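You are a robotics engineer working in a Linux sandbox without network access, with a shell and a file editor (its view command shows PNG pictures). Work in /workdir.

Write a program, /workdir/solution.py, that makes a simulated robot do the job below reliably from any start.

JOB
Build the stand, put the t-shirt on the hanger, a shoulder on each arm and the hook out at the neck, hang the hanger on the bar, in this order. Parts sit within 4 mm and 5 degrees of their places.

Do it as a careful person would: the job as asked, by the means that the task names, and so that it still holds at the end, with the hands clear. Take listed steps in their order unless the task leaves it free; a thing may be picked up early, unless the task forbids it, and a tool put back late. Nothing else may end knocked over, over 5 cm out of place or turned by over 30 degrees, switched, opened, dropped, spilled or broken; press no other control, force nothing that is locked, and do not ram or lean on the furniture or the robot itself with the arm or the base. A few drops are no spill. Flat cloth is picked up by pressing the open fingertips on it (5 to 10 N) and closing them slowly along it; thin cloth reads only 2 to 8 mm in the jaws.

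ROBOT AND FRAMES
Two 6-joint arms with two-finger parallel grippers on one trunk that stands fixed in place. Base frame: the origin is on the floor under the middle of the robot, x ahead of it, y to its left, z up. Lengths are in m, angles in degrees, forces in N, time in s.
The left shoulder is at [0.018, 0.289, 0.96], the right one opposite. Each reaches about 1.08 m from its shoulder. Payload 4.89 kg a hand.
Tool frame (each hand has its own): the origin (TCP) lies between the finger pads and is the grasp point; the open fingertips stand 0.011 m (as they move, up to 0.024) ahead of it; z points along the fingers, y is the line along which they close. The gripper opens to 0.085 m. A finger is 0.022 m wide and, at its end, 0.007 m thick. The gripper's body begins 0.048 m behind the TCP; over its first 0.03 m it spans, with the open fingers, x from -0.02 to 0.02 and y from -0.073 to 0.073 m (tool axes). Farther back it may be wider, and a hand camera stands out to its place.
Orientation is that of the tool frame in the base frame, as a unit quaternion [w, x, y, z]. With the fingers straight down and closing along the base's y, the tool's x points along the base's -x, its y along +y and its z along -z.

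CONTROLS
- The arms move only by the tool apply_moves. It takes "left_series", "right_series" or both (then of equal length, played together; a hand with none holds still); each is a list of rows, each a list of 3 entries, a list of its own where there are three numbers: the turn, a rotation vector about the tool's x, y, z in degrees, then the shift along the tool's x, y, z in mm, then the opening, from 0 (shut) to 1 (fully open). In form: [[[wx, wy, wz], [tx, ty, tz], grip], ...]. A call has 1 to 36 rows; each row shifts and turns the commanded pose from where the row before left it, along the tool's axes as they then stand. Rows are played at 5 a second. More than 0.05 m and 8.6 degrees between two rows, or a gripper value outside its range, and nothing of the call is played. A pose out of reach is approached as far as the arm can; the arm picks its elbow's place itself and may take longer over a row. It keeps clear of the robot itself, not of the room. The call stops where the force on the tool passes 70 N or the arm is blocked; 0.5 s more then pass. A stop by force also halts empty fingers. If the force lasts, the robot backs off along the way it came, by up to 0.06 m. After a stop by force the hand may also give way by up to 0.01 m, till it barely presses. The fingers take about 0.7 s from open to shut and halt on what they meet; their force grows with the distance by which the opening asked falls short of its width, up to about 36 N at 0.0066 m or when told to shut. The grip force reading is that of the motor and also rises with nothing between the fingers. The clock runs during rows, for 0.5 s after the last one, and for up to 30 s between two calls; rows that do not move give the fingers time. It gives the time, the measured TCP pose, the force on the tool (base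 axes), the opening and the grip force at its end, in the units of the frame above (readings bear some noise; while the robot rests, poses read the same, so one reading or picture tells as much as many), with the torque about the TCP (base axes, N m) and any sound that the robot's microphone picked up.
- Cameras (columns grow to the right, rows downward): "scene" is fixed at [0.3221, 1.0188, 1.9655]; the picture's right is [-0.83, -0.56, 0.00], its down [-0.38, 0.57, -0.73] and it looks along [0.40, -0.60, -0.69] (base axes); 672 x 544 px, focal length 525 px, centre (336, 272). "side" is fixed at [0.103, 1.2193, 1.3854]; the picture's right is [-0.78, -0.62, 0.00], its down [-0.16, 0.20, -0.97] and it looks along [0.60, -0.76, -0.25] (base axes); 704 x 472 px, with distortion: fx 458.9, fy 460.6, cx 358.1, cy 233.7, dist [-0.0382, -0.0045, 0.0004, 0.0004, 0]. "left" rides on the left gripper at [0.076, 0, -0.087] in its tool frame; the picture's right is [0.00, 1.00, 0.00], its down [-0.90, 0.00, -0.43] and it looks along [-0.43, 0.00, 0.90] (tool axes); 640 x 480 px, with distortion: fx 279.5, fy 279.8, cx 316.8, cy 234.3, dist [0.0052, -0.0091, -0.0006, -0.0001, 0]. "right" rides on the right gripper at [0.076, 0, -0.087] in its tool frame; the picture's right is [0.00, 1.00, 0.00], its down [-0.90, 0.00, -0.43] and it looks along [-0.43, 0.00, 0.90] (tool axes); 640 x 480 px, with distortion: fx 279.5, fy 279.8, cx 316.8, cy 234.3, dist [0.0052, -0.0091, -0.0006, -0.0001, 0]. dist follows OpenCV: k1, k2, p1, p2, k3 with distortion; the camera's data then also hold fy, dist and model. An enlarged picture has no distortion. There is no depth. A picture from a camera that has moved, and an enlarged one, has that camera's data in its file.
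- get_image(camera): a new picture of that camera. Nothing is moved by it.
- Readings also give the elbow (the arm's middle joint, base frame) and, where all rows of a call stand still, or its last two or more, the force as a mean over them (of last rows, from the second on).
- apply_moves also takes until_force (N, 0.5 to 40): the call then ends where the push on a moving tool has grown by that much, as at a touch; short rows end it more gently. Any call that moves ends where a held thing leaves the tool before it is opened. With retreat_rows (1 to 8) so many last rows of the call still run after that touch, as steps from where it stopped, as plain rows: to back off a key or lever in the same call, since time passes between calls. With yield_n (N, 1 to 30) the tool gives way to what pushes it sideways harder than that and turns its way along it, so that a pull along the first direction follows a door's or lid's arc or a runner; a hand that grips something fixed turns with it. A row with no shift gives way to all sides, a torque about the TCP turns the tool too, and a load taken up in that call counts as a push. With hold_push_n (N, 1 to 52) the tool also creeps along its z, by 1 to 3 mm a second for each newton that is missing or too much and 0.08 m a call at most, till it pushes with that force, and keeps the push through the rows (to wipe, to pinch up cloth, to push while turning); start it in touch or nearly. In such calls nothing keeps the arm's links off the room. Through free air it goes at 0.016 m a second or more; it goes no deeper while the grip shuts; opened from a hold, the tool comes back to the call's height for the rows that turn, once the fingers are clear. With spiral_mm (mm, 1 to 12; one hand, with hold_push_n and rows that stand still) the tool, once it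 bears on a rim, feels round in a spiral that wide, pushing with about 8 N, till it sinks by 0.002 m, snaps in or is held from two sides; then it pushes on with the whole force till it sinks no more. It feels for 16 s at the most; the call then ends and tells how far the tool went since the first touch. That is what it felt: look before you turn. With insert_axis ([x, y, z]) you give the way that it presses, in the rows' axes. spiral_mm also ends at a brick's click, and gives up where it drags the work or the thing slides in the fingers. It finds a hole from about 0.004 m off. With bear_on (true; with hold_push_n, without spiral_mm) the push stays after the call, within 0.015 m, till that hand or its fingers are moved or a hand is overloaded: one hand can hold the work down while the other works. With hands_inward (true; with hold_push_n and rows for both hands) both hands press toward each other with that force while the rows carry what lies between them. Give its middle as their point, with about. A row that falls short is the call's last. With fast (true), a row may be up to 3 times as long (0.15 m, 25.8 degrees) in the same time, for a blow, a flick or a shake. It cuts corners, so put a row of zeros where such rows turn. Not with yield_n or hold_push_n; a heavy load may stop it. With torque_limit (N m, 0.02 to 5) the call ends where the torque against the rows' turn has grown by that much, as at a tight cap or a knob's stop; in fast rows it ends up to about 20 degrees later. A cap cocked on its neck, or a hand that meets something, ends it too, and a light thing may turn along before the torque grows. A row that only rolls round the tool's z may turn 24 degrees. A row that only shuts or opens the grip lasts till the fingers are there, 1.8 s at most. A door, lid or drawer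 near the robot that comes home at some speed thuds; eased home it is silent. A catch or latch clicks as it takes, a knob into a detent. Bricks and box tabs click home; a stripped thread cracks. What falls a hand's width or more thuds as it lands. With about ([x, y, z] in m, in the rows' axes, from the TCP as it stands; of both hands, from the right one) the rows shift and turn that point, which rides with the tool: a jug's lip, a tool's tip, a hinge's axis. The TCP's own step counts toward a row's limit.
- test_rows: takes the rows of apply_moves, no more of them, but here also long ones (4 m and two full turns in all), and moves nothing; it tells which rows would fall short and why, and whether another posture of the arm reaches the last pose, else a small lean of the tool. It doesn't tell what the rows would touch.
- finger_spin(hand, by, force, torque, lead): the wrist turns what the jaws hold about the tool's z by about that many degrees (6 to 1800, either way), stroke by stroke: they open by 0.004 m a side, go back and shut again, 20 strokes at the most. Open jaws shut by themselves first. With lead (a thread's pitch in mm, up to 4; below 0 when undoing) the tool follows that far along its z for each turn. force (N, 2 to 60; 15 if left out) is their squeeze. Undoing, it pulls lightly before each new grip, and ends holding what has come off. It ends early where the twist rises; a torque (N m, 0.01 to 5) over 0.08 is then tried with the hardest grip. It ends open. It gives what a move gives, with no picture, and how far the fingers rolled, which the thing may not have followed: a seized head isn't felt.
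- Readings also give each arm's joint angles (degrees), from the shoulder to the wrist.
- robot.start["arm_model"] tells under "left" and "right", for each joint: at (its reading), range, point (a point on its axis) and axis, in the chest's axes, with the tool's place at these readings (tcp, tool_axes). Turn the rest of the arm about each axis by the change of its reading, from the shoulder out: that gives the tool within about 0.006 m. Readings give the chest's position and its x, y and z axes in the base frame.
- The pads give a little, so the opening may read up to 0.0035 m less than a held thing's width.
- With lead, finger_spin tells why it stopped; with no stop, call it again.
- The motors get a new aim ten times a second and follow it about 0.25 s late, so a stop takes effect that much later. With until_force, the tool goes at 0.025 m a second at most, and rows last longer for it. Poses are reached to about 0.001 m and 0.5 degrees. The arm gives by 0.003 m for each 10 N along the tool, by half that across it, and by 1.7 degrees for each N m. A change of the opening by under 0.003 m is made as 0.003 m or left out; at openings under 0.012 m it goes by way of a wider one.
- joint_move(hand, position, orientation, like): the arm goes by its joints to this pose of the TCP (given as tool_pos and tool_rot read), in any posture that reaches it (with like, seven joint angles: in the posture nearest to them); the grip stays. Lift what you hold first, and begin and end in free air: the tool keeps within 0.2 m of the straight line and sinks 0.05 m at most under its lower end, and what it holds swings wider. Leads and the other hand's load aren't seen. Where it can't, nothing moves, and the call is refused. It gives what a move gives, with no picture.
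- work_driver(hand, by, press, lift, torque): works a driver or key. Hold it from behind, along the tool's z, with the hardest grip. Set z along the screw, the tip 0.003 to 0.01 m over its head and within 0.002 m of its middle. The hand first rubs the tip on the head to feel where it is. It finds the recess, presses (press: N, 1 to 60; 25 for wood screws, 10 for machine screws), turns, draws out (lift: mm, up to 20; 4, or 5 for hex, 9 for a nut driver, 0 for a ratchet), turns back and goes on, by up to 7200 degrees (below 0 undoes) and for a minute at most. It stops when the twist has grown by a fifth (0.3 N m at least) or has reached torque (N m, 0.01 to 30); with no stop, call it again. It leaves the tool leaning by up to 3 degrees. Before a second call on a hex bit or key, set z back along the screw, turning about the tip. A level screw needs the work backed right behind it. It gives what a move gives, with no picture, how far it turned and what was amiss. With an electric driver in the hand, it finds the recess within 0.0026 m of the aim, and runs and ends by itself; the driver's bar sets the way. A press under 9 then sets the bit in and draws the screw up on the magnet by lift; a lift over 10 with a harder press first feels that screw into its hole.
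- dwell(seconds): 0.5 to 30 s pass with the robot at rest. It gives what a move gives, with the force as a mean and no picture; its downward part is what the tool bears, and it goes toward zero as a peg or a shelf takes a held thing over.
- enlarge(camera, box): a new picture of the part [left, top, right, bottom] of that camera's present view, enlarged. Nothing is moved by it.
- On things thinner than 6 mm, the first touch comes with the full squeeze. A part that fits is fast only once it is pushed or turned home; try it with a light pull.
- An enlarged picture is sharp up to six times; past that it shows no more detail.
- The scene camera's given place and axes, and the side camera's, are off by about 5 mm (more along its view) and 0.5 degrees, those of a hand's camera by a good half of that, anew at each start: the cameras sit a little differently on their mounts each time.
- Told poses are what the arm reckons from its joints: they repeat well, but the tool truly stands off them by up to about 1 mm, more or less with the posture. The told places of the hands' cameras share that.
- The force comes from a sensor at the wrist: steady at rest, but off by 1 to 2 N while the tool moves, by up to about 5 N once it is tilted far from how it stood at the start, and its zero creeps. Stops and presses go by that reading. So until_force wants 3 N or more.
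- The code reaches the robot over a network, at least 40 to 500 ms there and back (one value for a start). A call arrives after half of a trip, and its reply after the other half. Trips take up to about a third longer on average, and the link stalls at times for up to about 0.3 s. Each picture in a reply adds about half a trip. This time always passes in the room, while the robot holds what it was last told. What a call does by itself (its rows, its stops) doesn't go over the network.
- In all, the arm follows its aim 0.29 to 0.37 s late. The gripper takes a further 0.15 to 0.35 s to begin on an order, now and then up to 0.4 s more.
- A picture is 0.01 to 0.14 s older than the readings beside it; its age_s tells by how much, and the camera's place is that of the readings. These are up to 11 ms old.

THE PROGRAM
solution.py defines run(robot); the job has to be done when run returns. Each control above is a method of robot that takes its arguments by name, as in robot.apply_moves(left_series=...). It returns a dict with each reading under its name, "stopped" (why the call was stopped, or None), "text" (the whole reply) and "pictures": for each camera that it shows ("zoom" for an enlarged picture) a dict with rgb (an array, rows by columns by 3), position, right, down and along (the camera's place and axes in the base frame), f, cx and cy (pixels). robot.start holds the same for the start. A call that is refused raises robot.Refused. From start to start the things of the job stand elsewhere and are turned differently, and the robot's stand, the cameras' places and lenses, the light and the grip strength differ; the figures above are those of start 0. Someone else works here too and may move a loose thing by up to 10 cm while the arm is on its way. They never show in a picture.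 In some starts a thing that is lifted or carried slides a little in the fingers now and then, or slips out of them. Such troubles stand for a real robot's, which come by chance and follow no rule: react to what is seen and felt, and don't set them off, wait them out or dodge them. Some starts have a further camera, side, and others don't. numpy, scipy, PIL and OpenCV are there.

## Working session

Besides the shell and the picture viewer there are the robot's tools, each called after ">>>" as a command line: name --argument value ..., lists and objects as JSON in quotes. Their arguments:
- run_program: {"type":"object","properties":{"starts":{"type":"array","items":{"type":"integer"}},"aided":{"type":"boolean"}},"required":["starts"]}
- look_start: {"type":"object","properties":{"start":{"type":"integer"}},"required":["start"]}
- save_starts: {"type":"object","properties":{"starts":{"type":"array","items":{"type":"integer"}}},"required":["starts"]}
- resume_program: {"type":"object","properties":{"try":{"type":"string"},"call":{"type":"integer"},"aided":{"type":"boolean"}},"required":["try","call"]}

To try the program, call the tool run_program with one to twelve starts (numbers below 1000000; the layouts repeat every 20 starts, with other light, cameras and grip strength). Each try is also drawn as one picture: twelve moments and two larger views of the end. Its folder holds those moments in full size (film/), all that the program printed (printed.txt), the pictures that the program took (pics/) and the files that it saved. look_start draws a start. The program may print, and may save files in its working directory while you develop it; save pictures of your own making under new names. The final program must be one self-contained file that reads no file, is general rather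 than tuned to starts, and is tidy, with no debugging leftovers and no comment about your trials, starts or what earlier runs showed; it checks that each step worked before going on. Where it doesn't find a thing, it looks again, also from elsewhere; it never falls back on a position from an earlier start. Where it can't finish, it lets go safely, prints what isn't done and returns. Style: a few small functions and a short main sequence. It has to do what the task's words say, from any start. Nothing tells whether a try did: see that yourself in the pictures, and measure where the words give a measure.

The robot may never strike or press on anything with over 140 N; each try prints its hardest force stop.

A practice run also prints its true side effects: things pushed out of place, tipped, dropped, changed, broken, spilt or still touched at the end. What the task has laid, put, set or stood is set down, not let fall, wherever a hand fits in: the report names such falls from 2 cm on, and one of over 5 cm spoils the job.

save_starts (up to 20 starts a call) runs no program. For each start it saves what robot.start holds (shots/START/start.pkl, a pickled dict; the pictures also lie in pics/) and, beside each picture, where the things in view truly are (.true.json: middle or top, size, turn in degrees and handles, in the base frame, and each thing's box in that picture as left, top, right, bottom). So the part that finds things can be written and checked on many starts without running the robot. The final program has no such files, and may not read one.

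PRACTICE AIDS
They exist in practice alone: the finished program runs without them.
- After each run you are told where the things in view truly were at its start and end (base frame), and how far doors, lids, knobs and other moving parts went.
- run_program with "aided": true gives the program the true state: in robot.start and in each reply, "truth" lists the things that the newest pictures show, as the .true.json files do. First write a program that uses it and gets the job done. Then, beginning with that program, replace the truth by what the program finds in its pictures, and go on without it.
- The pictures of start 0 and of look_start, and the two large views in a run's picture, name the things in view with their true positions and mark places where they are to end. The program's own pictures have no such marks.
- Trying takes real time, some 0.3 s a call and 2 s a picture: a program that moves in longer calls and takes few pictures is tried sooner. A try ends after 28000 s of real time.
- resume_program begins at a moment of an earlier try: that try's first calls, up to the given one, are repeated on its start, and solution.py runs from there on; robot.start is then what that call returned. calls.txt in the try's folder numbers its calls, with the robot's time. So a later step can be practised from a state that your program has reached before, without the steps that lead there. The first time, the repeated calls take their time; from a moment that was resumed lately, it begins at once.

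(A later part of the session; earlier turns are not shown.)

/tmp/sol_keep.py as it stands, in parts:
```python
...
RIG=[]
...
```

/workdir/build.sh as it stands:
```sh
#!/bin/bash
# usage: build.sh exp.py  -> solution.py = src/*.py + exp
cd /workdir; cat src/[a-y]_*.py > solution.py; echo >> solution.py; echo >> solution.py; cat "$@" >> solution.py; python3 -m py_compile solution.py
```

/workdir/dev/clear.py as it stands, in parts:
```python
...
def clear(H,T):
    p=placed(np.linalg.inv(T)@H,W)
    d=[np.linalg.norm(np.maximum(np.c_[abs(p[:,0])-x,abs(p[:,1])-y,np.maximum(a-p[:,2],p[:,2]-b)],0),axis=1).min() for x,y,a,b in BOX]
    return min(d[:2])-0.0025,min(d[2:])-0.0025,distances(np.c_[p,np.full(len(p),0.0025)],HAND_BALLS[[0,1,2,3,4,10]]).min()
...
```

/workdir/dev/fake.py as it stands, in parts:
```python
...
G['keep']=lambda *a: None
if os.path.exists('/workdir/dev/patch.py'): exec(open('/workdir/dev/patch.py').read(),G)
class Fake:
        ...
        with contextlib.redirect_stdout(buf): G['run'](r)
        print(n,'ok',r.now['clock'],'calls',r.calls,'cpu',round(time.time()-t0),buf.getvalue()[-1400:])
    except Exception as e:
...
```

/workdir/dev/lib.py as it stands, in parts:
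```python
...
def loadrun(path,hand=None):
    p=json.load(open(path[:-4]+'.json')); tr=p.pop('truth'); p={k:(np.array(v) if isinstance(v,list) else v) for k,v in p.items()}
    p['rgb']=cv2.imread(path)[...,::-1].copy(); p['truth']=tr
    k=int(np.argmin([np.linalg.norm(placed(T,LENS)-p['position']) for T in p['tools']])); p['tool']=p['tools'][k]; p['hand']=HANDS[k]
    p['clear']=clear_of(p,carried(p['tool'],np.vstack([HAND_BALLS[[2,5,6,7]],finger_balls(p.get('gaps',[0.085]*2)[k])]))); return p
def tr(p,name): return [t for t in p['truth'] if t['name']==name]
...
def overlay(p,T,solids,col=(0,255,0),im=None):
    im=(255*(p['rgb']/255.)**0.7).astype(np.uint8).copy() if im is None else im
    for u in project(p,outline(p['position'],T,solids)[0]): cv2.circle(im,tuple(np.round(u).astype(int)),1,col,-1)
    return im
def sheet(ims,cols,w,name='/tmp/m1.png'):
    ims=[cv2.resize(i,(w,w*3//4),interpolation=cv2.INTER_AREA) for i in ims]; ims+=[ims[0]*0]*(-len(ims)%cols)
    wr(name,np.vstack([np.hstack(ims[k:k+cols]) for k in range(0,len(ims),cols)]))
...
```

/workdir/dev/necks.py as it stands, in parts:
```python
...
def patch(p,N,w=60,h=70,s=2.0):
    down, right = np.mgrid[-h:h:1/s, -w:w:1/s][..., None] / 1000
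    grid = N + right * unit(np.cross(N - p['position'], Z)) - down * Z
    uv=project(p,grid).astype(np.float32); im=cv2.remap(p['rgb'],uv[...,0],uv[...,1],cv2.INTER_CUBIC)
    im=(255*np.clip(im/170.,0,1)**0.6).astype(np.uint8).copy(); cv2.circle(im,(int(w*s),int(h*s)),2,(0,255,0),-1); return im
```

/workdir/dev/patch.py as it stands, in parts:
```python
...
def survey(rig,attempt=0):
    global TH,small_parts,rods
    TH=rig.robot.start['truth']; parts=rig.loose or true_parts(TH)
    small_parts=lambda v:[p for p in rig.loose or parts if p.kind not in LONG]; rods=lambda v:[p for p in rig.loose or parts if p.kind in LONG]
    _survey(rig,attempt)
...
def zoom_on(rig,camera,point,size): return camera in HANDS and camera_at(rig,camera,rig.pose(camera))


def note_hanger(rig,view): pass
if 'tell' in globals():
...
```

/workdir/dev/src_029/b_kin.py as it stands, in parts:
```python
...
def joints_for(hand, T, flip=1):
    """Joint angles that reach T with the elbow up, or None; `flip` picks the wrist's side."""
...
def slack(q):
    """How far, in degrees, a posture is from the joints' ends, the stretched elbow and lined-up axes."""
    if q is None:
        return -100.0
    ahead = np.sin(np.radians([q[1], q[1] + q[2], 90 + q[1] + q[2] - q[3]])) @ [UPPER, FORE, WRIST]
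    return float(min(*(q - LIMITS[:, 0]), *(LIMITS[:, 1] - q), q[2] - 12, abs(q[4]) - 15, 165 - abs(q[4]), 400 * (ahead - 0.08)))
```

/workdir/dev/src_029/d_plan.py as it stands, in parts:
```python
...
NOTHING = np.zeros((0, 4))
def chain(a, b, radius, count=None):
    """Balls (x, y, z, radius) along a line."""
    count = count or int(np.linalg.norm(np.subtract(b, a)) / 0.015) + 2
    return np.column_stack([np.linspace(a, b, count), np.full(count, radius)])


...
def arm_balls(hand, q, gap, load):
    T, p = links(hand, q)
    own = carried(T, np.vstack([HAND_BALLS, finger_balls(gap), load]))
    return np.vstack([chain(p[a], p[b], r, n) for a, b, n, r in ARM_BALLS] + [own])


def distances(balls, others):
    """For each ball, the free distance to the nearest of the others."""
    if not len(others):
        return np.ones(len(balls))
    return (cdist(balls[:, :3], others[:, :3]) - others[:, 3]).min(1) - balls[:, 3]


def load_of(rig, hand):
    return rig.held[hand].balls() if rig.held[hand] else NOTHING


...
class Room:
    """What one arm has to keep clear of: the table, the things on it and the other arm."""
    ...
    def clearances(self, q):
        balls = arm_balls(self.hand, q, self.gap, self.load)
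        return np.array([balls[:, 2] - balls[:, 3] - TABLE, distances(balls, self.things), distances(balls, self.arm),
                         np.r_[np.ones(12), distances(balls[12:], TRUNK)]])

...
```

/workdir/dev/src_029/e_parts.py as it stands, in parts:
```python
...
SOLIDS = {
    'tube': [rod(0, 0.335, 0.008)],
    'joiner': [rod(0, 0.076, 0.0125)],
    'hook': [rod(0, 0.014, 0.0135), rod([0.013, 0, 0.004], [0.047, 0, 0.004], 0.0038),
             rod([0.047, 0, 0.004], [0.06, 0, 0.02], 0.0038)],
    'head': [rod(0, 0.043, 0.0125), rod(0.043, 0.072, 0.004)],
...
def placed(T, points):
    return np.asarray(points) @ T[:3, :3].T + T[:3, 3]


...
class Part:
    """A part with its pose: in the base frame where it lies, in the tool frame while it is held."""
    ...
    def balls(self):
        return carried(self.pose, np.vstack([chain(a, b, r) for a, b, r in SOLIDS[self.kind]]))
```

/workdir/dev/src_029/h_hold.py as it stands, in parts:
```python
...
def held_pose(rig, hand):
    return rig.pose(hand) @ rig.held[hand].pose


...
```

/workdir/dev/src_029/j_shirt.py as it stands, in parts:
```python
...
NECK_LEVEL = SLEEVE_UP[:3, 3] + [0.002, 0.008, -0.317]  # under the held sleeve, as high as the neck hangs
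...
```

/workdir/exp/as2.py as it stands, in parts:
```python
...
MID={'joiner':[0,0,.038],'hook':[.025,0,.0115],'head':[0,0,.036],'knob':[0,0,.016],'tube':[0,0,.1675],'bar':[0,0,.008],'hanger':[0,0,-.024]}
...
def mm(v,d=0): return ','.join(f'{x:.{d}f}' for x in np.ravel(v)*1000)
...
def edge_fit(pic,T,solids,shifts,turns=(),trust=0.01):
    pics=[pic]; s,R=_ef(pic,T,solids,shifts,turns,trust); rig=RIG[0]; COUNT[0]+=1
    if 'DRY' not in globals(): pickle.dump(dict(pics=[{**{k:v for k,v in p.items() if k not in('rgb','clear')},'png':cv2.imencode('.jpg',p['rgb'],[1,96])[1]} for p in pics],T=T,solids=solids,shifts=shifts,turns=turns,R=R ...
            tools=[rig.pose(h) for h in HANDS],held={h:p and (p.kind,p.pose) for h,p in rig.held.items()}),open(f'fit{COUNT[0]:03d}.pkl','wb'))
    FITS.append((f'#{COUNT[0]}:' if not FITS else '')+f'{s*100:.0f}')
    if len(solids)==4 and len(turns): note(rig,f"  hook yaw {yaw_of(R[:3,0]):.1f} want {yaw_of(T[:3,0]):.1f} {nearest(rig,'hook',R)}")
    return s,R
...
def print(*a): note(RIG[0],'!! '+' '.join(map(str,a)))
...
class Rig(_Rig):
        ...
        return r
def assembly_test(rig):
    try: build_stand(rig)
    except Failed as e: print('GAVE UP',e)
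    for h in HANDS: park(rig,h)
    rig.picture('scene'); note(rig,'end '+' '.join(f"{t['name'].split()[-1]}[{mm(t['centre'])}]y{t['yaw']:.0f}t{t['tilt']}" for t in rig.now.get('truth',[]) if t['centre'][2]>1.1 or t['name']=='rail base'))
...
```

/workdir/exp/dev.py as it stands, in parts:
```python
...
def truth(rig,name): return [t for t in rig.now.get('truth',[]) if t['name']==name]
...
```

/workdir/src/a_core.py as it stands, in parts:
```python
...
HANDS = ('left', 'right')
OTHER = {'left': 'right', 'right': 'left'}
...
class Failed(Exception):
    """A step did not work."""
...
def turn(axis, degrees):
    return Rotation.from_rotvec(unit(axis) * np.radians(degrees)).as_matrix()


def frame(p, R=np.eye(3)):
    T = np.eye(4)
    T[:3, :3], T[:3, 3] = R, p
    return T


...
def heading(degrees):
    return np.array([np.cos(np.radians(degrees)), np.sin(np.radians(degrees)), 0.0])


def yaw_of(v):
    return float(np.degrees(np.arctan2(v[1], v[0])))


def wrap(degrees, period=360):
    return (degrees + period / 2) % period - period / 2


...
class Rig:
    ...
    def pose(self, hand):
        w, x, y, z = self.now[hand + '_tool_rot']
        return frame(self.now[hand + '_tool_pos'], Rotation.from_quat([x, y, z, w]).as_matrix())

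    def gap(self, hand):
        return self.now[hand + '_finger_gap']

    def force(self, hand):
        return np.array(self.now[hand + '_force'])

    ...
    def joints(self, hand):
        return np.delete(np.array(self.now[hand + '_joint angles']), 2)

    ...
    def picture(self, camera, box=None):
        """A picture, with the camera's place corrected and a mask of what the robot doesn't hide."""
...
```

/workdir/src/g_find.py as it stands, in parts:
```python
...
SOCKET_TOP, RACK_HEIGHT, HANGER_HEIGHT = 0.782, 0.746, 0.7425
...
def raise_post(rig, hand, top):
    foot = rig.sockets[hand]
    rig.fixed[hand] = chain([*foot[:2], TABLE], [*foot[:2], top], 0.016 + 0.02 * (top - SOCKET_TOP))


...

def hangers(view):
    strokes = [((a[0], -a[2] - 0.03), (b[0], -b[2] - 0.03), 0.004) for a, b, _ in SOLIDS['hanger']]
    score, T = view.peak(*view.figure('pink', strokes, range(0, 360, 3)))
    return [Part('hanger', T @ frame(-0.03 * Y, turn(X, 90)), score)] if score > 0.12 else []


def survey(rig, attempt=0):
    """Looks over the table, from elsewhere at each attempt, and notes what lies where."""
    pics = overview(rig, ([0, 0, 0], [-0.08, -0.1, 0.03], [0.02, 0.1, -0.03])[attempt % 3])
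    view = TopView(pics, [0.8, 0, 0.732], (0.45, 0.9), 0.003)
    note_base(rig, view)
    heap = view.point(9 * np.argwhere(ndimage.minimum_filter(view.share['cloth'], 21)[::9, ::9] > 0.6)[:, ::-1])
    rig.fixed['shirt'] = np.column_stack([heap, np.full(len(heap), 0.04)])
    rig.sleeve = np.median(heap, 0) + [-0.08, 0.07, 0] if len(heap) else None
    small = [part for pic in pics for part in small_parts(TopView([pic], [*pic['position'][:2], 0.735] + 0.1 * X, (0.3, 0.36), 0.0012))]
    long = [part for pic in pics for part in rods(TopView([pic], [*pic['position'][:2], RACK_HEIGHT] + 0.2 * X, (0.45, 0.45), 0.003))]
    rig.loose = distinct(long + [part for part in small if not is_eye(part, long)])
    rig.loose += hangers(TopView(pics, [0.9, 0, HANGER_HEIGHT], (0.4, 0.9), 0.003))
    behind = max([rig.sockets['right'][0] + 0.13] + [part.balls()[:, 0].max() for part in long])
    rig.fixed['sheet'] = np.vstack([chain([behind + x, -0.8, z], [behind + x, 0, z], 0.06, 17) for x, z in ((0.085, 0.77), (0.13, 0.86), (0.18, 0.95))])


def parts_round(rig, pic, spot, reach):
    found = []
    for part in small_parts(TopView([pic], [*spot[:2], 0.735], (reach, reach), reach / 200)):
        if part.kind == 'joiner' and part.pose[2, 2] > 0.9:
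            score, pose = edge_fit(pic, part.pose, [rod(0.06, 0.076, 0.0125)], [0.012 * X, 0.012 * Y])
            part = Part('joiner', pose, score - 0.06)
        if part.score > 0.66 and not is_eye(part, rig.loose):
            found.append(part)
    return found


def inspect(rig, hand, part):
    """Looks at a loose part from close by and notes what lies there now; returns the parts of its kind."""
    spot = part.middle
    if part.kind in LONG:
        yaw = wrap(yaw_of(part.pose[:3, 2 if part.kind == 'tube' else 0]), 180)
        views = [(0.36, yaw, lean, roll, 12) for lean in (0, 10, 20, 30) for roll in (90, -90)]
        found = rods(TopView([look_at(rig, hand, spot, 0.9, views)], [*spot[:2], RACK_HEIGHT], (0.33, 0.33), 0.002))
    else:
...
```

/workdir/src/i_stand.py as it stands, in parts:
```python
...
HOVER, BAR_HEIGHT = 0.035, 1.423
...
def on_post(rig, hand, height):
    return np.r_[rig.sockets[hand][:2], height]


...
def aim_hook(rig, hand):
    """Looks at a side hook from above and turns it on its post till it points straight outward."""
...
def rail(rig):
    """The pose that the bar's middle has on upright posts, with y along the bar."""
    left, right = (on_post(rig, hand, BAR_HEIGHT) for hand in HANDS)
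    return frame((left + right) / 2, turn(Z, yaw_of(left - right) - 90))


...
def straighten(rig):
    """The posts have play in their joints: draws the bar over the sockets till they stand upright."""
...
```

```bash
cd /workdir && python3 - <<'E'
s=open('exp/as2.py').read()
s=s[:s.index('def assembly_test')]
s=s.replace("if len(solids)==4 and len(turns): note","if solids[0] is SOLIDS['hook'][0] and len(turns): note")
open('exp/as3.py','w').write(s)
E
cat > exp/full1.py <<'E'
T0=time.time(); CAP=115*60
class Late(Exception): pass
def shirt(rig): return (truth(rig,'t-shirt') or [None])[0]
def tell(rig,m):
    s=shirt(rig); h=truth(rig,'hanger'); extra=''; T=rig.pose('right'); hand='left' if rig.held['left'] else 'right'
    if rig.held[hand]:
        H=held_pose(rig,hand); R=H[:3,:3]
        extra=f" tcp [{mm((T[:3,3]-H[:3,3])@R)}] FL {rig.force('left')@R}"
        if h: extra+=f" hanger [{mm((h[0]['centre']-placed(H,MID['hanger']))@R)}] tilt {h[0]['tilt']} dyaw {wrap(h[0]['yaw']-yaw_of(-R[:,0])):.0f}"
        if s: extra+=f" neckH [{mm((s['neck']-H[:3,3])@R)}] sl {[mm((c-H[:3,3])@R) for c in np.array(s['own_corners'][2:])]}"
    note(rig,f"{m} gaps {rig.gap('left')} {rig.gap('right')} neckR [{s and mm((s['neck']-T[:3,3])@T[:3,:3])}]{extra}")
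def snap(rig,name,*cams):
    if 'DRY' in globals(): return print(f'<{name} {rig.now["clock"]:.0f}>',end=' ')
    for c in cams:
        far='side' if 'side' in rig.robot.start['pictures'] else 'scene'
        keep(rig,f"{rig.now['clock']:04.0f}_{name}_{c}",zoom_on(rig,far,rig.pose('right')[:3,3]+[0.03,0.05,-0.15],0.8) if c=='far' else rig.picture(c))
    tell(rig,name)
def after(name,*cams):
    f=globals()[name]
    def g(rig,*a,**k):
        if time.time()-T0>CAP: raise Late
        r=f(rig,*a,**k)
        if isinstance(r,(bool,np.bool_)): FITS.append(f'-> {r}')
        snap(rig,name,*cams); return r
    globals()[name]=g
for name,*cams in (('build_stand','scene'),('hoist_sleeve',),('pinch_collar','right'),('lay_down','right'),('fetch_hanger',),('square_grip',),('stretch','right'),('thread','far'),
                   ('lift_shirt','far'),('pass_hanger',),('centre_shirt','far'),('put_sleeve_down','far'),('put_hanger_back','far'),('adjust',),('hang_up','scene')): after(name,*cams)
_bs=build_stand
def state(rig): note(rig,'state '+' '.join(f"{t['name'].split()[-1]}[{mm(t['centre'])}]y{t.get('yaw',0):.0f}t{t.get('tilt')}" for t in rig.now.get('truth',[]) if t['centre'][2]>1.1 or t['name']=='rail base'))
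def build_stand(rig): _bs(rig); state(rig)
_le=lead
def lead(rig,stances,**how):
    r=_le(rig,stances,**how); note(rig,f"  lead {r}/{len(stances)} tension {tension(rig):.1f} gap {rig.gap('right')}"); return r
_si=sleeve_in
def sleeve_in(pics,near):
    rig=RIG[0]; s=shirt(rig)
    for k,q in enumerate(pics): keep(rig,f"{rig.now['clock']:04.0f}_heap{k}",q)
    tip=_si(pics,near); note(rig,f"sleeve {tip} err [{s and mm(tip-s['corners'][0])}]"); return tip
_li=lip_in; SEEN=[]
def lip_in(pic,spots):
    rig=RIG[0]; keep(rig,f"{rig.now['clock']:04.0f}_neck",pic); s=_li(pic,spots); SEEN.append(s)
    if shirt(rig): N=np.array(shirt(rig)['neck'])-NECK_LEVEL; FITS.append(f'({yaw_of(N):.0f},{np.linalg.norm(N[:2])*1000:.0f},{N[2]*1000:.0f})')
    return s
_fn=find_neck
def find_neck(rig):
    SEEN.clear(); m=_fn(rig); err=''
    if m is not None:
        err=f"az {yaw_of(m-NECK_LEVEL):.0f}"
        if shirt(rig): N=np.array(shirt(rig)['neck']); err+=f" err [{mm((m-N)@turn(Z,yaw_of(N-NECK_LEVEL)+122))}]"
    note(rig,f"neck {err or 'none'} {np.array(SEEN)[:,np.sum(SEEN,0).argmax()].round(2)}"); return m
def changed(name,hand):
    f=globals()[name]
    def g(rig):
        a=rig.held[hand].pose; f(rig); D=np.linalg.inv(a)@rig.held[hand].pose
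        tell(rig,f"{name} [{mm(D[:3,3],1)}] {np.degrees(Rotation.from_matrix(D[:3,:3]).as_rotvec()).round(1)}")
    globals()[name]=g
changed('measure_hook','right'); changed('measure_hanger','left')
_no=neck_offset
def neck_offset(pic,H):
    rig=RIG[0]; keep(rig,f"{rig.now['clock']:04.0f}_z",dict(pic,H=H)); s=shirt(rig)
    r=_no(pic,H); note(rig,f"off {r:.3f} true {s and round((s['neck']-H[:3,3])@H[:3,0],3)} edge {sleeve_edge(pic,H):.3f}"); return r
_mr=measure_rail
def measure_rail(rig):
    B=_mr(rig); D=np.linalg.inv(rail(rig))@B; t=truth(rig,'top bar')
    note(rig,f"rail off {mm(D[0,3],1)} yaw {yaw_of(D[:3,0]):.1f} "+(f"true [{mm((t[0]['centre']-rail(rig)[:3,3])@rail(rig)[:3,:3],1)}] {wrap(t[0]['yaw']-yaw_of(rail(rig)[:3,1]),180):.1f}" if t else '')); return B
_run=run
def run(robot):
    np.set_printoptions(precision=2)
    try: _run(robot)
    except Late: note(RIG[0],'!! LATE')
    state(RIG[0])
E
python3 - <<'E'
s=open('/workdir/dev/patch.py').read()
s=s[:s.index('def note_hanger')]
s+='''
def hangers(view):
    t=[t for t in TH if t['name']=='hanger'][0]
    return [Part('hanger',frame(np.r_[t['centre'][:2],HANGER_HEIGHT]+0.024*heading(t['yaw']+90),turn(Z,t['yaw']+180)@turn(X,90)))]
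import builtins,os; print=builtins.print
MODE=os.environ.get('MODE','')
def note(rig,m):
    if '!!' in m or 'travel' in m: print(m)
def keep(*a): pass
_play=Rig.play
def _pl(s,paths,*a,**k):
    if 'bar' in s.fixed and s.robot.now.get('watch'):
      worst=(1,)
      for i in range(len(next(iter(paths.values())))):
        q={h:joints_for(h,paths[h][i]) if h in paths else s.joints(h) for h in HANDS}
        for h in HANDS:
            if slack(q[h])<0: print('SLACK',h,s.now['clock'],i,q[h]); return _play(s,paths,*a,**k)
        for h in paths:
            r=Room(s,h,load=NOTHING,beside=arm_balls(OTHER[h],q[OTHER[h]],s.gap(OTHER[h]),NOTHING),without=['shirt']+s.loose); c=r.clearances(q[h]).min(1)[[1,2,3,0]]+[0,0,0,0.022]
            c[0]=min(c[0],distances(arm_balls(h,q[h],s.gap(h),load_of(s,h)),r.things).min())
            worst=min(worst,(round(c.min(),3),h,['things','arm','trunk','table'][int(c.argmin())],i))
      if worst[0]<0.012: print('CLOSE',float(worst[0]),*worst[1:],end='; ')
    return _play(s,paths,*a,**k)
Rig.play=_pl
def tension(rig): return 3 if 'nothread' in MODE and rig.random.random()<0.8 else 15
_bs0=build_stand
def build_stand(rig):
    if 'full' in MODE: _bs0(rig)
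    else:
        survey(rig); rig.loose=[p for p in rig.loose if p.kind=='hanger']
        for h in HANDS: raise_post(rig,h,1.462); rig.fixed[h,'hook']=Part('hook',frame(on_post(rig,h,1.108),turn(Z,yaw_of(rig.sockets[h]-rig.sockets[OTHER[h]])))).balls()
        rig.fixed['bar'] = chain(*(on_post(rig, h, BAR_HEIGHT) for h in HANDS), 0.02)
        rig.robot.now['watch']=1
        if 'adjust' in MODE:
            for h in HANDS: aim_hook(rig,h)
            straighten(rig)
    rig.robot.now['watch']=1; rig.robot.width=dict.fromkeys(HANDS,0.002)
_lg0=let_go
def let_go(rig,hand,away=None): _lg0(rig,hand,away); rig.robot.width[hand]=0.002
def edge_fit(pic,T,solids,*a,**k):
    if 'adjust' in MODE and RIG[0].random.random()<0.7:
        if solids[0] is SOLIDS['hook'][0] and len(solids)==4: return 1,T@frame(0*Z,turn(Z,RIG[0].random.uniform(-20,20)))
        if len(solids)==6: return 1,T@frame(RIG[0].random.uniform(-0.025,0.025)*X,turn(Z,RIG[0].random.uniform(-3,3)))
    return 1,T
def sleeve_in(pics,near): return np.array([t for t in TH if t['name']=='t-shirt'][0]['corners'][0])
def lip_in(pic,spots):
    az=-90 if 'noneck' not in MODE else np.random.default_rng(int(RIG[0].now['clock'])//20).uniform(-170,-10)
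    s=np.exp(-np.linalg.norm(spots-NECK_LEVEL-0.055*heading(az),axis=1)/0.01); SEEN.append(s); return s
_pc0=pinch_collar
def pinch_collar(rig,*a):
    rig.robot.width['right']=0 if 'nopinch' in MODE and rig.random.random()<0.8 else 0.002
    return _pc0(rig,*a)
def neck_offset(pic,H): return RIG[0].random.choice([0.07,0.07,0])
def sleeve_edge(pic,H): return RIG[0].random.choice([-0.12,-0.2])
def cloth_on(pic,grid): return np.ones(3),0
if 'giveup' in MODE:
    def _fail(rig): raise Failed('test')
    globals()[MODE.split('giveup:')[1]]=_fail
'''
open('/workdir/dev/patch.py','w').write(s)
E
sed -i 's/\[-1400:\]/[-int(os.environ.get("N",1400)):]/g' dev/fake.py
./build.sh exp/dev.py exp/as3.py exp/full1.py && timeout 500 python3 dev/fake.py 0 1 2
```

```text
0 ok 156.6 calls 56 cpu 1 <hoist_sleeve 38> <pinch_collar 47> CLOSE 0.007 left things 5; <lay_down 57> haL0/96r <fetch_hanger 71> <square_grip 85> CLOSE 0.006 left trunk 4; CLOSE -0.003 right trunk 16; <stretch 101> <thread 101> CLOSE 0.005 right trunk 0; CLOSE 0.011 left arm 1; CLOSE 0.01 left arm 1; <lift_shirt 111> haR46/70 <pass_hanger 123> <centre_shirt 129> CLOSE -0.008 right things 12; CLOSE -0.008 right things 0; <hang_up 157> the job is done

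1 ok 157.4 calls 56 cpu 1 <hoist_sleeve 39> <pinch_collar 48> <lay_down 58> haL-0/102r <fetch_hanger 72> <square_grip 85> CLOSE -0.002 left trunk 4; CLOSE -0.004 right trunk 17; <stretch 101> <thread 101> CLOSE -0.0 right trunk 0; CLOSE 0.011 left arm 2; CLOSE 0.01 left arm 1; <lift_shirt 111> haR46/70 <pass_hanger 123> <centre_shirt 129> CLOSE -0.008 right things 13; CLOSE -0.008 right things 0; <hang_up 157> the job is done

2 ok 156.6 calls 56 cpu 1 <hoist_sleeve 39> <pinch_collar 48> <lay_down 58> haL-2/116r <fetch_hanger 73> <square_grip 86> <stretch 102> <thread 102> CLOSE 0.011 left arm 2; CLOSE 0.01 left arm 1; <lift_shirt 112> haR46/70 <pass_hanger 124> <centre_shirt 130> CLOSE -0.008 right things 13; CLOSE -0.008 right things 0; <hang_up 157> the job is done
```

```bash
cd /workdir && timeout 500 python3 dev/fake.py $(seq 3 19) 2>&1 | grep -v '^$' | sed 's/CLOSE -0.008 right things [0-9]*; //g; s/CLOSE 0.01[01]* left arm [12]; //g; s/ [0-9]*>/>/g'
```

```text
3 ok 160.1 calls 57 cpu 2 <hoist_sleeve> <pinch_collar> <lay_down> haL-0/102r <fetch_hanger> <square_grip> <stretch> <thread> <lift_shirt> haR46/70 <pass_hanger> <centre_shirt> <hang_up> the job is done
4 ok 149.7 calls 55 cpu 1 <hoist_sleeve> <pinch_collar> <lay_down> haL-1/112r <fetch_hanger> <square_grip> <stretch> <thread> <lift_shirt> haR46/70 <pass_hanger> <centre_shirt> <hang_up> the job is done
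5 ok 156.0 calls 56 cpu 1 <hoist_sleeve> <pinch_collar> <lay_down> haL0/96r <fetch_hanger> <square_grip> <stretch> <thread> <lift_shirt> haR46/70 <pass_hanger> <centre_shirt> <hang_up> the job is done
6 ok 157.6 calls 56 cpu 1 <hoist_sleeve> <pinch_collar> <lay_down> haL-1/106r <fetch_hanger> <square_grip> <stretch> <thread> <lift_shirt> haR46/70 <pass_hanger> <centre_shirt> <hang_up> the job is done
7 ok 156.8 calls 56 cpu 1 <hoist_sleeve> <pinch_collar> <lay_down> haL-0/102r <fetch_hanger> <square_grip> <stretch> <thread> <lift_shirt> haR46/70 <pass_hanger> <centre_shirt> <hang_up> the job is done
8 ok 156.4 calls 56 cpu 1 <hoist_sleeve> <pinch_collar> <lay_down> haL0/98r <fetch_hanger> <square_grip> <stretch> <thread> <lift_shirt> haR46/70 <pass_hanger> <centre_shirt> <hang_up> the job is done
9 ok 155.4 calls 56 cpu 1 <hoist_sleeve> <pinch_collar> <lay_down> haL-0/104r <fetch_hanger> <square_grip> <stretch> <thread> <lift_shirt> haR46/70 <pass_hanger> <centre_shirt> <hang_up> the job is done
10 ok 156.6 calls 56 cpu 1 <hoist_sleeve> <pinch_collar> <lay_down> haL-0/104r <fetch_hanger> <square_grip> <stretch> <thread> <lift_shirt> haR46/70 <pass_hanger> <centre_shirt> <hang_up> the job is done
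11 ok 156.2 calls 56 cpu 1 <hoist_sleeve> <pinch_collar> <lay_down> haL1/90r <fetch_hanger> <square_grip> <stretch> <thread> <lift_shirt> haR46/70 <pass_hanger> <centre_shirt> <hang_up> the job is done
12 ok 157.2 calls 56 cpu 1 <hoist_sleeve> <pinch_collar> <lay_down> haL-1/108r <fetch_hanger> <square_grip> <stretch> <thread> <lift_shirt> haR46/70 <pass_hanger> <centre_shirt> <hang_up> the job is done
13 ok 149.7 calls 55 cpu 1 <hoist_sleeve> <pinch_collar> <lay_down> haL-1/106r <fetch_hanger> <square_grip> <stretch> <thread> <lift_shirt> haR46/70 <pass_hanger> <centre_shirt> <hang_up> the job is done
14 ok 157.6 calls 56 cpu 1 <hoist_sleeve> <pinch_collar> <lay_down> haL-0/100r <fetch_hanger> <square_grip> <stretch> <thread> <lift_shirt> haR46/70 <pass_hanger> <centre_shirt> CLOSE -0.01 right things 12; CLOSE -0.01 right things 0; CLOSE 0.006 right things 0; <hang_up> the job is done
15 ok 155.8 calls 56 cpu 1 <hoist_sleeve> <pinch_collar> <lay_down> haL1/90r <fetch_hanger> <square_grip> <stretch> <thread> <lift_shirt> haR46/70 <pass_hanger> <centre_shirt> <hang_up> the job is done
16 ok 156.0 calls 56 cpu 1 <hoist_sleeve> <pinch_collar> <lay_down> haL0/98r <fetch_hanger> <square_grip> <stretch> <thread> <lift_shirt> haR46/70 <pass_hanger> <centre_shirt> <hang_up> the job is done
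17 ok 148.1 calls 55 cpu 1 <hoist_sleeve> <pinch_collar> <lay_down> haL0/96r <fetch_hanger> <square_grip> <stretch> <thread> <lift_shirt> haR46/70 <pass_hanger> <centre_shirt> <hang_up> the job is done
18 ok 148.3 calls 55 cpu 1 <hoist_sleeve> <pinch_collar> <lay_down> haL1/94r <fetch_hanger> <square_grip> <stretch> <thread> <lift_shirt> haR46/70 <pass_hanger> <centre_shirt> <hang_up> the job is done
19 ok 157.8 calls 56 cpu 1 <hoist_sleeve> <pinch_collar> <lay_down> haL-0/102r <fetch_hanger> <square_grip> <stretch> <thread> <lift_shirt> haR46/70 <pass_hanger> <centre_shirt> <hang_up> the job is done
```

```bash
cd /workdir && F='s/CLOSE -0.008 right things [0-9]*; //g; s/CLOSE 0.01[01]* left arm [12]; //g; s/ [0-9]*>/>/g; s/<hoist_sleeve>/H/g; s/<pinch_collar>/P/g; s/<lay_down>/L/g; s/<fetch_hanger>/F/g; s/<square_grip>/Q/g; s/<stretch>/S/g; s/<thread>/T/g; s/<lift_shirt>/U/g; s/<pass_hanger>/X/g; s/<centre_shirt>/C/g; s/ha[LR][-0-9\/r]* //g; s/<put_sleeve_down>/PSD/g; s/<put_hanger_back>/PHB/g'; echo "$F" > /tmp/F.sed
for m in adjust nopinch,noneck nothread; do echo "== $m"; MODE=$m N=900 timeout 500 python3 dev/fake.py 0 1 6 13 14 2>&1 | grep -v '^$' | sed -f /tmp/F.sed; done
```

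```text
== adjust
0 ok 260.2 calls 104 cpu 2  left things 5; L F Q CLOSE 0.006 left trunk 4; CLOSE -0.003 right trunk 16; S T CLOSE 0.005 right trunk 0; U X C CLOSE 0.005 right things 18; CLOSE -0.022 right things 8; CLOSE -0.017 right things 0; CLOSE -0.01 right things 0; CLOSE -0.005 left things 3; CLOSE -0.005 left things 0; CLOSE -0.024 left things 1; CLOSE -0.024 left things 0; CLOSE -0.003 left things 0; <adjust> CLOSE -0.005 left things 2; CLOSE -0.005 left things 0; CLOSE -0.024 left things 1; CLOSE -0.024 left things 0; CLOSE -0.003 left things 0; <adjust> CLOSE -0.005 left things 3; CLOSE -0.005 left things 0; CLOSE -0.026 left things 2; CLOSE -0.024 left things 0; CLOSE -0.003 left things 0; <adjust> <hang_up> the job is done
1 ok 264.4 calls 104 cpu 2 _collar> L F Q CLOSE -0.002 left trunk 4; CLOSE -0.004 right trunk 17; S T CLOSE -0.0 right trunk 0; U X C CLOSE 0.008 right things 13; CLOSE -0.019 right things 8; CLOSE -0.015 right things 0; CLOSE -0.002 right things 0; CLOSE -0.005 left things 3; CLOSE -0.005 left things 0; CLOSE -0.024 left things 1; CLOSE -0.024 left things 0; CLOSE -0.003 left things 0; <adjust> CLOSE -0.005 left things 2; CLOSE -0.005 left things 0; CLOSE -0.024 left things 1; CLOSE -0.024 left things 0; CLOSE -0.003 left things 0; <adjust> CLOSE -0.005 left things 3; CLOSE -0.005 left things 0; CLOSE -0.026 left things 2; CLOSE -0.024 left things 0; CLOSE -0.003 left things 0; <adjust> <hang_up> the job is done
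6 ok 267.2 calls 104 cpu 2 4 left things 0; CLOSE -0.003 left things 0; <adjust> H P L F Q S T U X C CLOSE 0.008 right things 15; CLOSE -0.019 right things 8; CLOSE -0.015 right things 0; CLOSE -0.002 right things 0; CLOSE -0.005 left things 3; CLOSE -0.005 left things 0; CLOSE -0.024 left things 1; CLOSE -0.024 left things 0; CLOSE -0.003 left things 0; <adjust> CLOSE -0.005 left things 2; CLOSE -0.005 left things 0; CLOSE -0.024 left things 1; CLOSE -0.024 left things 0; CLOSE -0.003 left things 0; <adjust> CLOSE -0.005 left things 3; CLOSE -0.005 left things 0; CLOSE -0.026 left things 2; CLOSE -0.024 left things 0; CLOSE -0.003 left things 0; <adjust> <hang_up> the job is done
13 ok 257.7 calls 103 cpu 2 4 left things 0; CLOSE -0.003 left things 0; <adjust> H P L F Q S T U X C CLOSE 0.008 right things 13; CLOSE -0.019 right things 8; CLOSE -0.015 right things 0; CLOSE -0.002 right things 0; CLOSE -0.005 left things 3; CLOSE -0.005 left things 0; CLOSE -0.024 left things 1; CLOSE -0.024 left things 0; CLOSE -0.003 left things 0; <adjust> CLOSE -0.005 left things 2; CLOSE -0.005 left things 0; CLOSE -0.024 left things 1; CLOSE -0.024 left things 0; CLOSE -0.003 left things 0; <adjust> CLOSE -0.005 left things 3; CLOSE -0.005 left things 0; CLOSE -0.026 left things 2; CLOSE -0.024 left things 0; CLOSE -0.003 left things 0; <adjust> <hang_up> the job is done
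14 ok 261.2 calls 104 cpu 2 4 left things 0; CLOSE -0.003 left things 0; <adjust> H P L F Q S T U X C CLOSE 0.005 right things 19; CLOSE -0.021 right things 8; CLOSE -0.015 right things 0; CLOSE -0.009 right things 0; CLOSE -0.005 left things 3; CLOSE -0.005 left things 0; CLOSE -0.024 left things 1; CLOSE -0.024 left things 0; CLOSE -0.003 left things 0; <adjust> CLOSE -0.005 left things 2; CLOSE -0.005 left things 0; CLOSE -0.024 left things 1; CLOSE -0.024 left things 0; CLOSE -0.003 left things 0; <adjust> CLOSE -0.005 left things 3; CLOSE -0.005 left things 0; CLOSE -0.026 left things 2; CLOSE -0.024 left things 0; CLOSE -0.003 left things 0; <adjust> <hang_up> the job is done
== nopinch,noneck
0 ok 211.3 calls 93 cpu 1 H PSD the neck is not in sight; trying again
H PSD the neck is not in sight; trying again
H P PSD the neck is not in sight; not done: put the shirt on the hanger, hang the hanger on the bar
1 ok 211.3 calls 93 cpu 1 H PSD the neck is not in sight; trying again
H PSD the neck is not in sight; trying again
H P PSD the neck is not in sight; not done: put the shirt on the hanger, hang the hanger on the bar
6 ok 211.7 calls 93 cpu 1 H PSD the neck is not in sight; trying again
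H PSD the neck is not in sight; trying again
H P PSD the neck is not in sight; not done: put the shirt on the hanger, hang the hanger on the bar
13 ok 211.3 calls 93 cpu 1 H PSD the neck is not in sight; trying again
H PSD the neck is not in sight; trying again
H P PSD the neck is not in sight; not done: put the shirt on the hanger, hang the hanger on the bar
14 ok 211.1 calls 93 cpu 1 H PSD the neck is not in sight; trying again
H PSD the neck is not in sight; trying again
H P PSD the neck is not in sight; not done: put the shirt on the hanger, hang the hanger on the bar
== nothread
0 ok 180.9 calls 63 cpu 1 H P CLOSE 0.007 left things 5; L F Q CLOSE 0.006 left trunk 4; CLOSE 0.006 left trunk 17; CLOSE 0.009 left trunk 4; CLOSE -0.003 right trunk 16; S T CLOSE 0.005 right trunk 0; U X C <hang_up> the job is done
1 ok 181.7 calls 63 cpu 2 H P L F Q CLOSE -0.002 left trunk 4; CLOSE -0.002 left trunk 17; CLOSE 0.001 left trunk 4; CLOSE -0.004 right trunk 17; S T CLOSE -0.0 right trunk 0; U X C <hang_up> the job is done
6 ok 182.1 calls 63 cpu 2 H P L F Q S T U X C <hang_up> the job is done
13 ok 174.2 calls 62 cpu 1 H P L F Q S T U X C <hang_up> the job is done
14 ok 181.9 calls 63 cpu 2 H P L F Q S T U X C CLOSE -0.01 right things 12; CLOSE -0.01 right things 0; CLOSE 0.006 right things 0; <hang_up> the job is done
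```

```bash
cd /workdir && sed -i "s/'nothread' in MODE and rig.random.random()<0.8/'nothread' in MODE and rig.now['clock']<200/" dev/patch.py
for m in nothread giveup:lift_shirt giveup:pass_hanger giveup:centre_shirt giveup:hang_up giveup:thread; do echo "== $m"; MODE=$m N=900 timeout 500 python3 dev/fake.py 0 1 6 14 2>&1 | grep -v '^$' | sed -f /tmp/F.sed | sed 's/CLOSE [-0-9.]* [a-z]* trunk [0-9]*; //g'; done; MODE=full N=300 timeout 500 python3 dev/fake.py 0 7 | sed -f /tmp/F.sed
```

```text
== nothread
0 ok 299.7 calls 97 cpu 4 H P CLOSE 0.007 left things 5; L F Q T PHB H P CLOSE 0.007 left things 5; L F Q S T U X C <hang_up> the job is done
1 ok 290.9 calls 95 cpu 5 H P L F Q T PHB H P L F Q S T U X C <hang_up> the job is done
6 ok 291.7 calls 95 cpu 4 H P L F Q T PHB H P L F Q S T U X C <hang_up> the job is done
14 ok 288.2 calls 94 cpu 4 H P L F Q T PHB H P L F Q S T U X C CLOSE -0.01 right things 13; CLOSE -0.01 right things 0; CLOSE 0.006 right things 0; <hang_up> the job is done
== giveup:lift_shirt
0 ok 129.2 calls 44 cpu 1 H P CLOSE 0.007 left things 5; L F Q S T test; not done: put the shirt on the hanger, hang the hanger on the bar

1 ok 129.0 calls 44 cpu 1 H P L F Q S T test; not done: put the shirt on the hanger, hang the hanger on the bar

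6 ok 130.0 calls 44 cpu 1 H P L F Q S T test; not done: put the shirt on the hanger, hang the hanger on the bar
14 ok 129.8 calls 44 cpu 1 H P L F Q S T test; not done: put the shirt on the hanger, hang the hanger on the bar

== giveup:pass_hanger
0 ok 138.7 calls 49 cpu 1 H P CLOSE 0.007 left things 5; L F Q S T U test; not done: put the shirt on the hanger, hang the hanger on the bar
1 ok 138.5 calls 49 cpu 1 H P L F Q S T U test; not done: put the shirt on the hanger, hang the hanger on the bar
6 ok 140.1 calls 49 cpu 1 H P L F Q S T U test; not done: put the shirt on the hanger, hang the hanger on the bar
14 ok 139.1 calls 49 cpu 1 H P L F Q S T U test; not done: put the shirt on the hanger, hang the hanger on the bar
== giveup:centre_shirt
0 ok 151.9 calls 55 cpu 1 H P CLOSE 0.007 left things 5; L F Q S T U X test; not done: put the shirt on the hanger, hang the hanger on the bar
1 ok 151.9 calls 55 cpu 1 H P L F Q S T U X test; not done: put the shirt on the hanger, hang the hanger on the bar
6 ok 153.5 calls 55 cpu 1 H P L F Q S T U X test; not done: put the shirt on the hanger, hang the hanger on the bar
14 ok 152.5 calls 55 cpu 1 H P L F Q S T U X test; not done: put the shirt on the hanger, hang the hanger on the bar
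== giveup:hang_up
0 ok 158.2 calls 56 cpu 1 H P CLOSE 0.007 left things 5; L F Q S T U X C test; not done: hang the hanger on the bar
1 ok 158.0 calls 56 cpu 1 H P L F Q S T U X C test; not done: hang the hanger on the bar
6 ok 159.2 calls 56 cpu 1 H P L F Q S T U X C test; not done: hang the hanger on the bar
14 ok 158.8 calls 56 cpu 1 H P L F Q S T U X C test; not done: hang the hanger on the bar
== giveup:thread
0 ok 115.3 calls 41 cpu 1 H P CLOSE 0.007 left things 5; L F Q test; not done: put the shirt on the hanger, hang the hanger on the bar
1 ok 115.5 calls 41 cpu 1 H P L F Q test; not done: put the shirt on the hanger, hang the hanger on the bar
6 ok 116.5 calls 41 cpu 1 H P L F Q test; not done: put the shirt on the hanger, hang the hanger on the bar
14 ok 115.9 calls 41 cpu 1 H P L F Q test; not done: put the shirt on the hanger, hang the hanger on the bar
0 ok 935.2 calls 352 cpu 6 006 left trunk 4; CLOSE -0.003 right trunk 16; S T CLOSE 0.005 right trunk 0; U X C <hang_up> the job is done

7 ok 957.7 calls 359 cpu 6 ollar> L F Q S T U X C <hang_up> the job is done
```

```bash
cd /workdir && sed -n 1,60p dev/lib.py; ls runs/029_start*/z[0-9][0-9]*.png | wc -l
```

```text
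import glob
for f in sorted(glob.glob('/workdir/src/[a-y]_*.py')): exec(compile(open(f).read(),f,'exec'))
import json, pickle, os, sys, time
np.set_printoptions(precision=4,suppress=True,linewidth=180)
def loadpic(path):
    p=json.load(open(path[:-4]+'.json')); p={k:(np.array(v) if isinstance(v,list) else v) for k,v in p.items()}
    p['rgb']=cv2.imread(path)[...,::-1].copy(); return p
def wr(name,im,gamma=1):
    im=np.asarray(im)
    if im.dtype==bool: im=im*255
    if gamma!=1: im=255*(im/255.)**gamma
    im=np.clip(im,0,255).astype(np.uint8)
    cv2.imwrite(name,im[...,::-1] if im.ndim==3 else im)
def ortho(pic,centre,size,z,px=0.0005,yaw=0):
    """top view: image up = +x (rotated by yaw), image left = +y"""
    nx,ny=int(size[0]/px),int(size[1]/px)
    i,j=np.mgrid[:nx,:ny]
    P=np.array([centre[0],centre[1],z])+((nx/2-i)*px)[...,None]*heading(yaw)+((ny/2-j)*px)[...,None]*heading(yaw+90)
    uv=project(pic,P).astype(np.float32)
    return cv2.remap(pic['rgb'],uv[...,0],uv[...,1],cv2.INTER_CUBIC)
def loadrun(path,hand=None):
    p=json.load(open(path[:-4]+'.json')); tr=p.pop('truth'); p={k:(np.array(v) if isinstance(v,list) else v) for k,v in p.items()}
    p['rgb']=cv2.imread(path)[...,::-1].copy(); p['truth']=tr
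    k=int(np.argmin([np.linalg.norm(placed(T,LENS)-p['position']) for T in p['tools']])); p['tool']=p['tools'][k]; p['hand']=HANDS[k]
    p['clear']=clear_of(p,carried(p['tool'],np.vstack([HAND_BALLS[[2,5,6,7]],finger_balls(p.get('gaps',[0.085]*2)[k])]))); return p
def tr(p,name): return [t for t in p['truth'] if t['name']==name]
NAMES={'joiner':'tube joiner','hook':'side hook','head':'post head','knob':'end knob','tube':'steel tube','bar':'top bar'}
def alltruth(pics):
    return list({(t['name'],tuple(t['centre'])):t for p in pics for t in p['truth']}.values())
def overlay(p,T,solids,col=(0,255,0),im=None):
    im=(255*(p['rgb']/255.)**0.7).astype(np.uint8).copy() if im is None else im
    for u in project(p,outline(p['position'],T,solids)[0]): cv2.circle(im,tuple(np.round(u).astype(int)),1,col,-1)
    return im
def sheet(ims,cols,w,name='/tmp/m1.png'):
    ims=[cv2.resize(i,(w,w*3//4),interpolation=cv2.INTER_AREA) for i in ims]; ims+=[ims[0]*0]*(-len(ims)%cols)
    wr(name,np.vstack([np.hstack(ims[k:k+cols]) for k in range(0,len(ims),cols)]))
def loadraw(path,gap=0.085):
    """a picture from a run's pics/ folder"""
    p=loadpic(path); y=p['right']; z=unit(0.903*p['along']-0.43*p['down']); R=np.column_stack([np.cross(y,z),y,z]); p['tool']=frame(p['position']-R@LENS,R)
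    p['clear']=clear_of(p,carried(p['tool'],np.vstack([HAND_BALLS[[2,5,6,7]],finger_balls(gap)]))); return p
11
```

```bash
cd /workdir && python3 - <<'E'
exec(open('dev/lib.py').read())
ims=[]
for f in sorted(glob.glob('runs/02[89]_start*/z[0-9][0-9]*.png')):
    p=loadrun(f); H=np.array(p['H']); s=tr(p,'t-shirt')[0]
    try: r=round(neck_offset(p,H),3)
    except Failed as e: r=str(e)
    print(f[5:],r,round((s['neck']-H[:3,3])@H[:3,0],3),round(sleeve_edge(p,H),3))
    ims.append(overlay(p,H,SOLIDS['hanger'])[::-1,::-1])
sheet(ims,4,400)
E
```

```text
029_start201/z244.png 0.04 0.044 -0.23
029_start201/z260.png 0.024 0.022 -0.23
029_start201/z275.png 0.016 0.012 -0.214
029_start215/z232.png 0.052 0.071 -0.202
029_start215/z247.png 0.026 0.027 -0.232
029_start217/z283.png 0.028 0.034 -0.234
029_start217/z300.png 0.018 0.016 -0.23
029_start219/z236.png 0.03 0.037 -0.21
029_start219/z251.png 0.004 0.001 -0.218
029_start228/z250.png 0.026 0.029 -0.228
029_start228/z265.png 0.008 0.001 -0.224
```

View /tmp/m1.png

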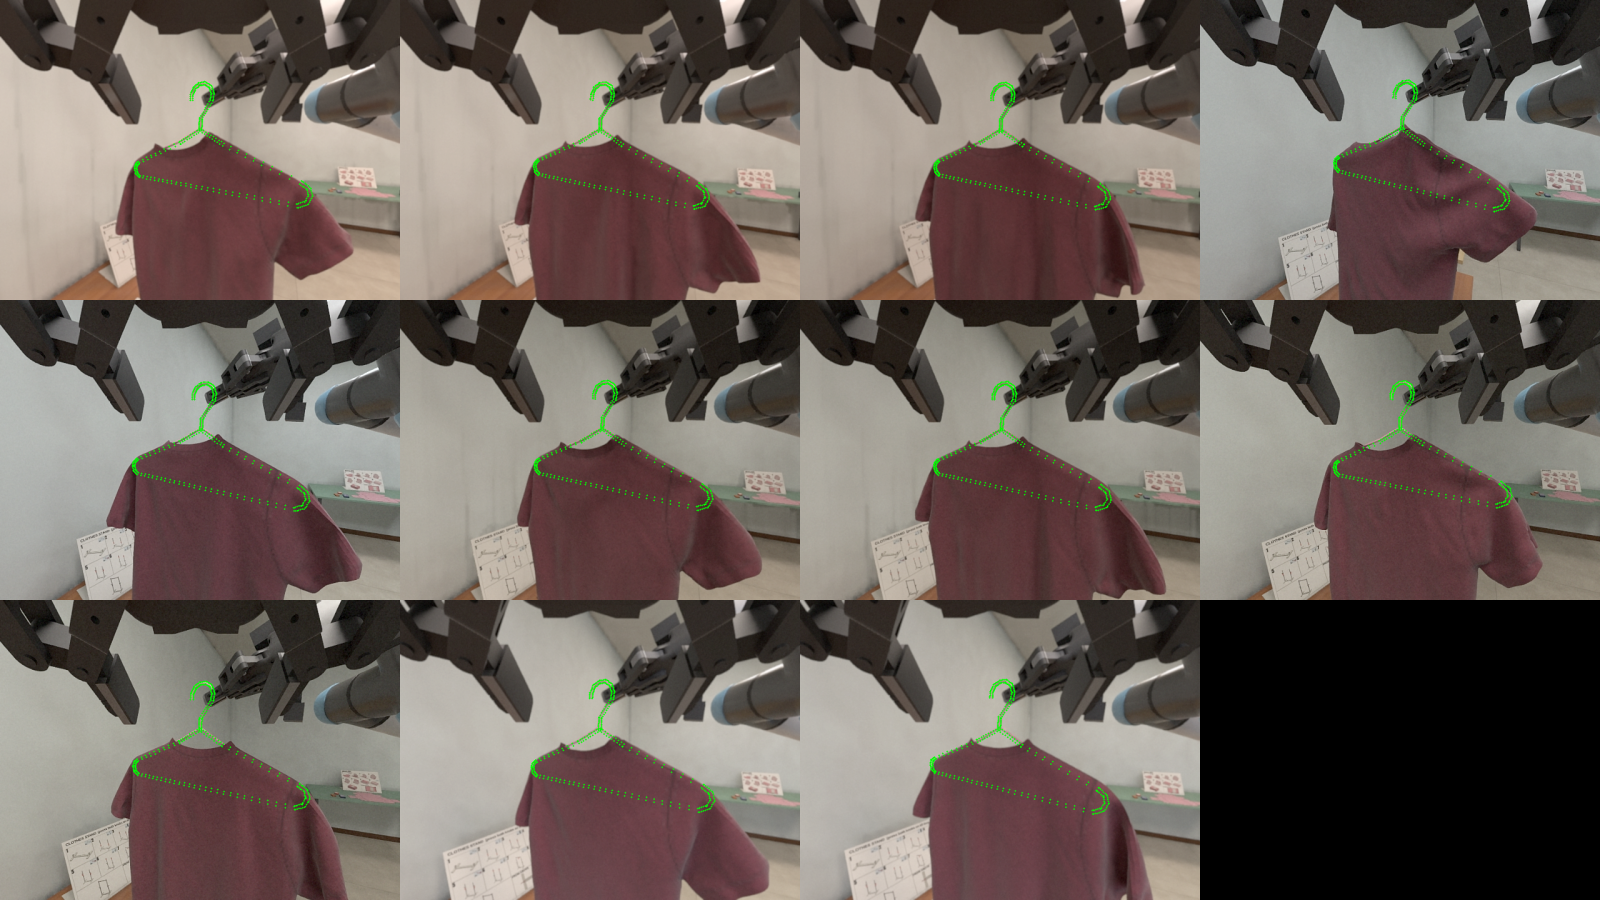

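```bash
cd /workdir && ./build.sh exp/dev.py exp/as3.py exp/full1.py && cp -r src dev/src_030
```

```text
(no output)
```

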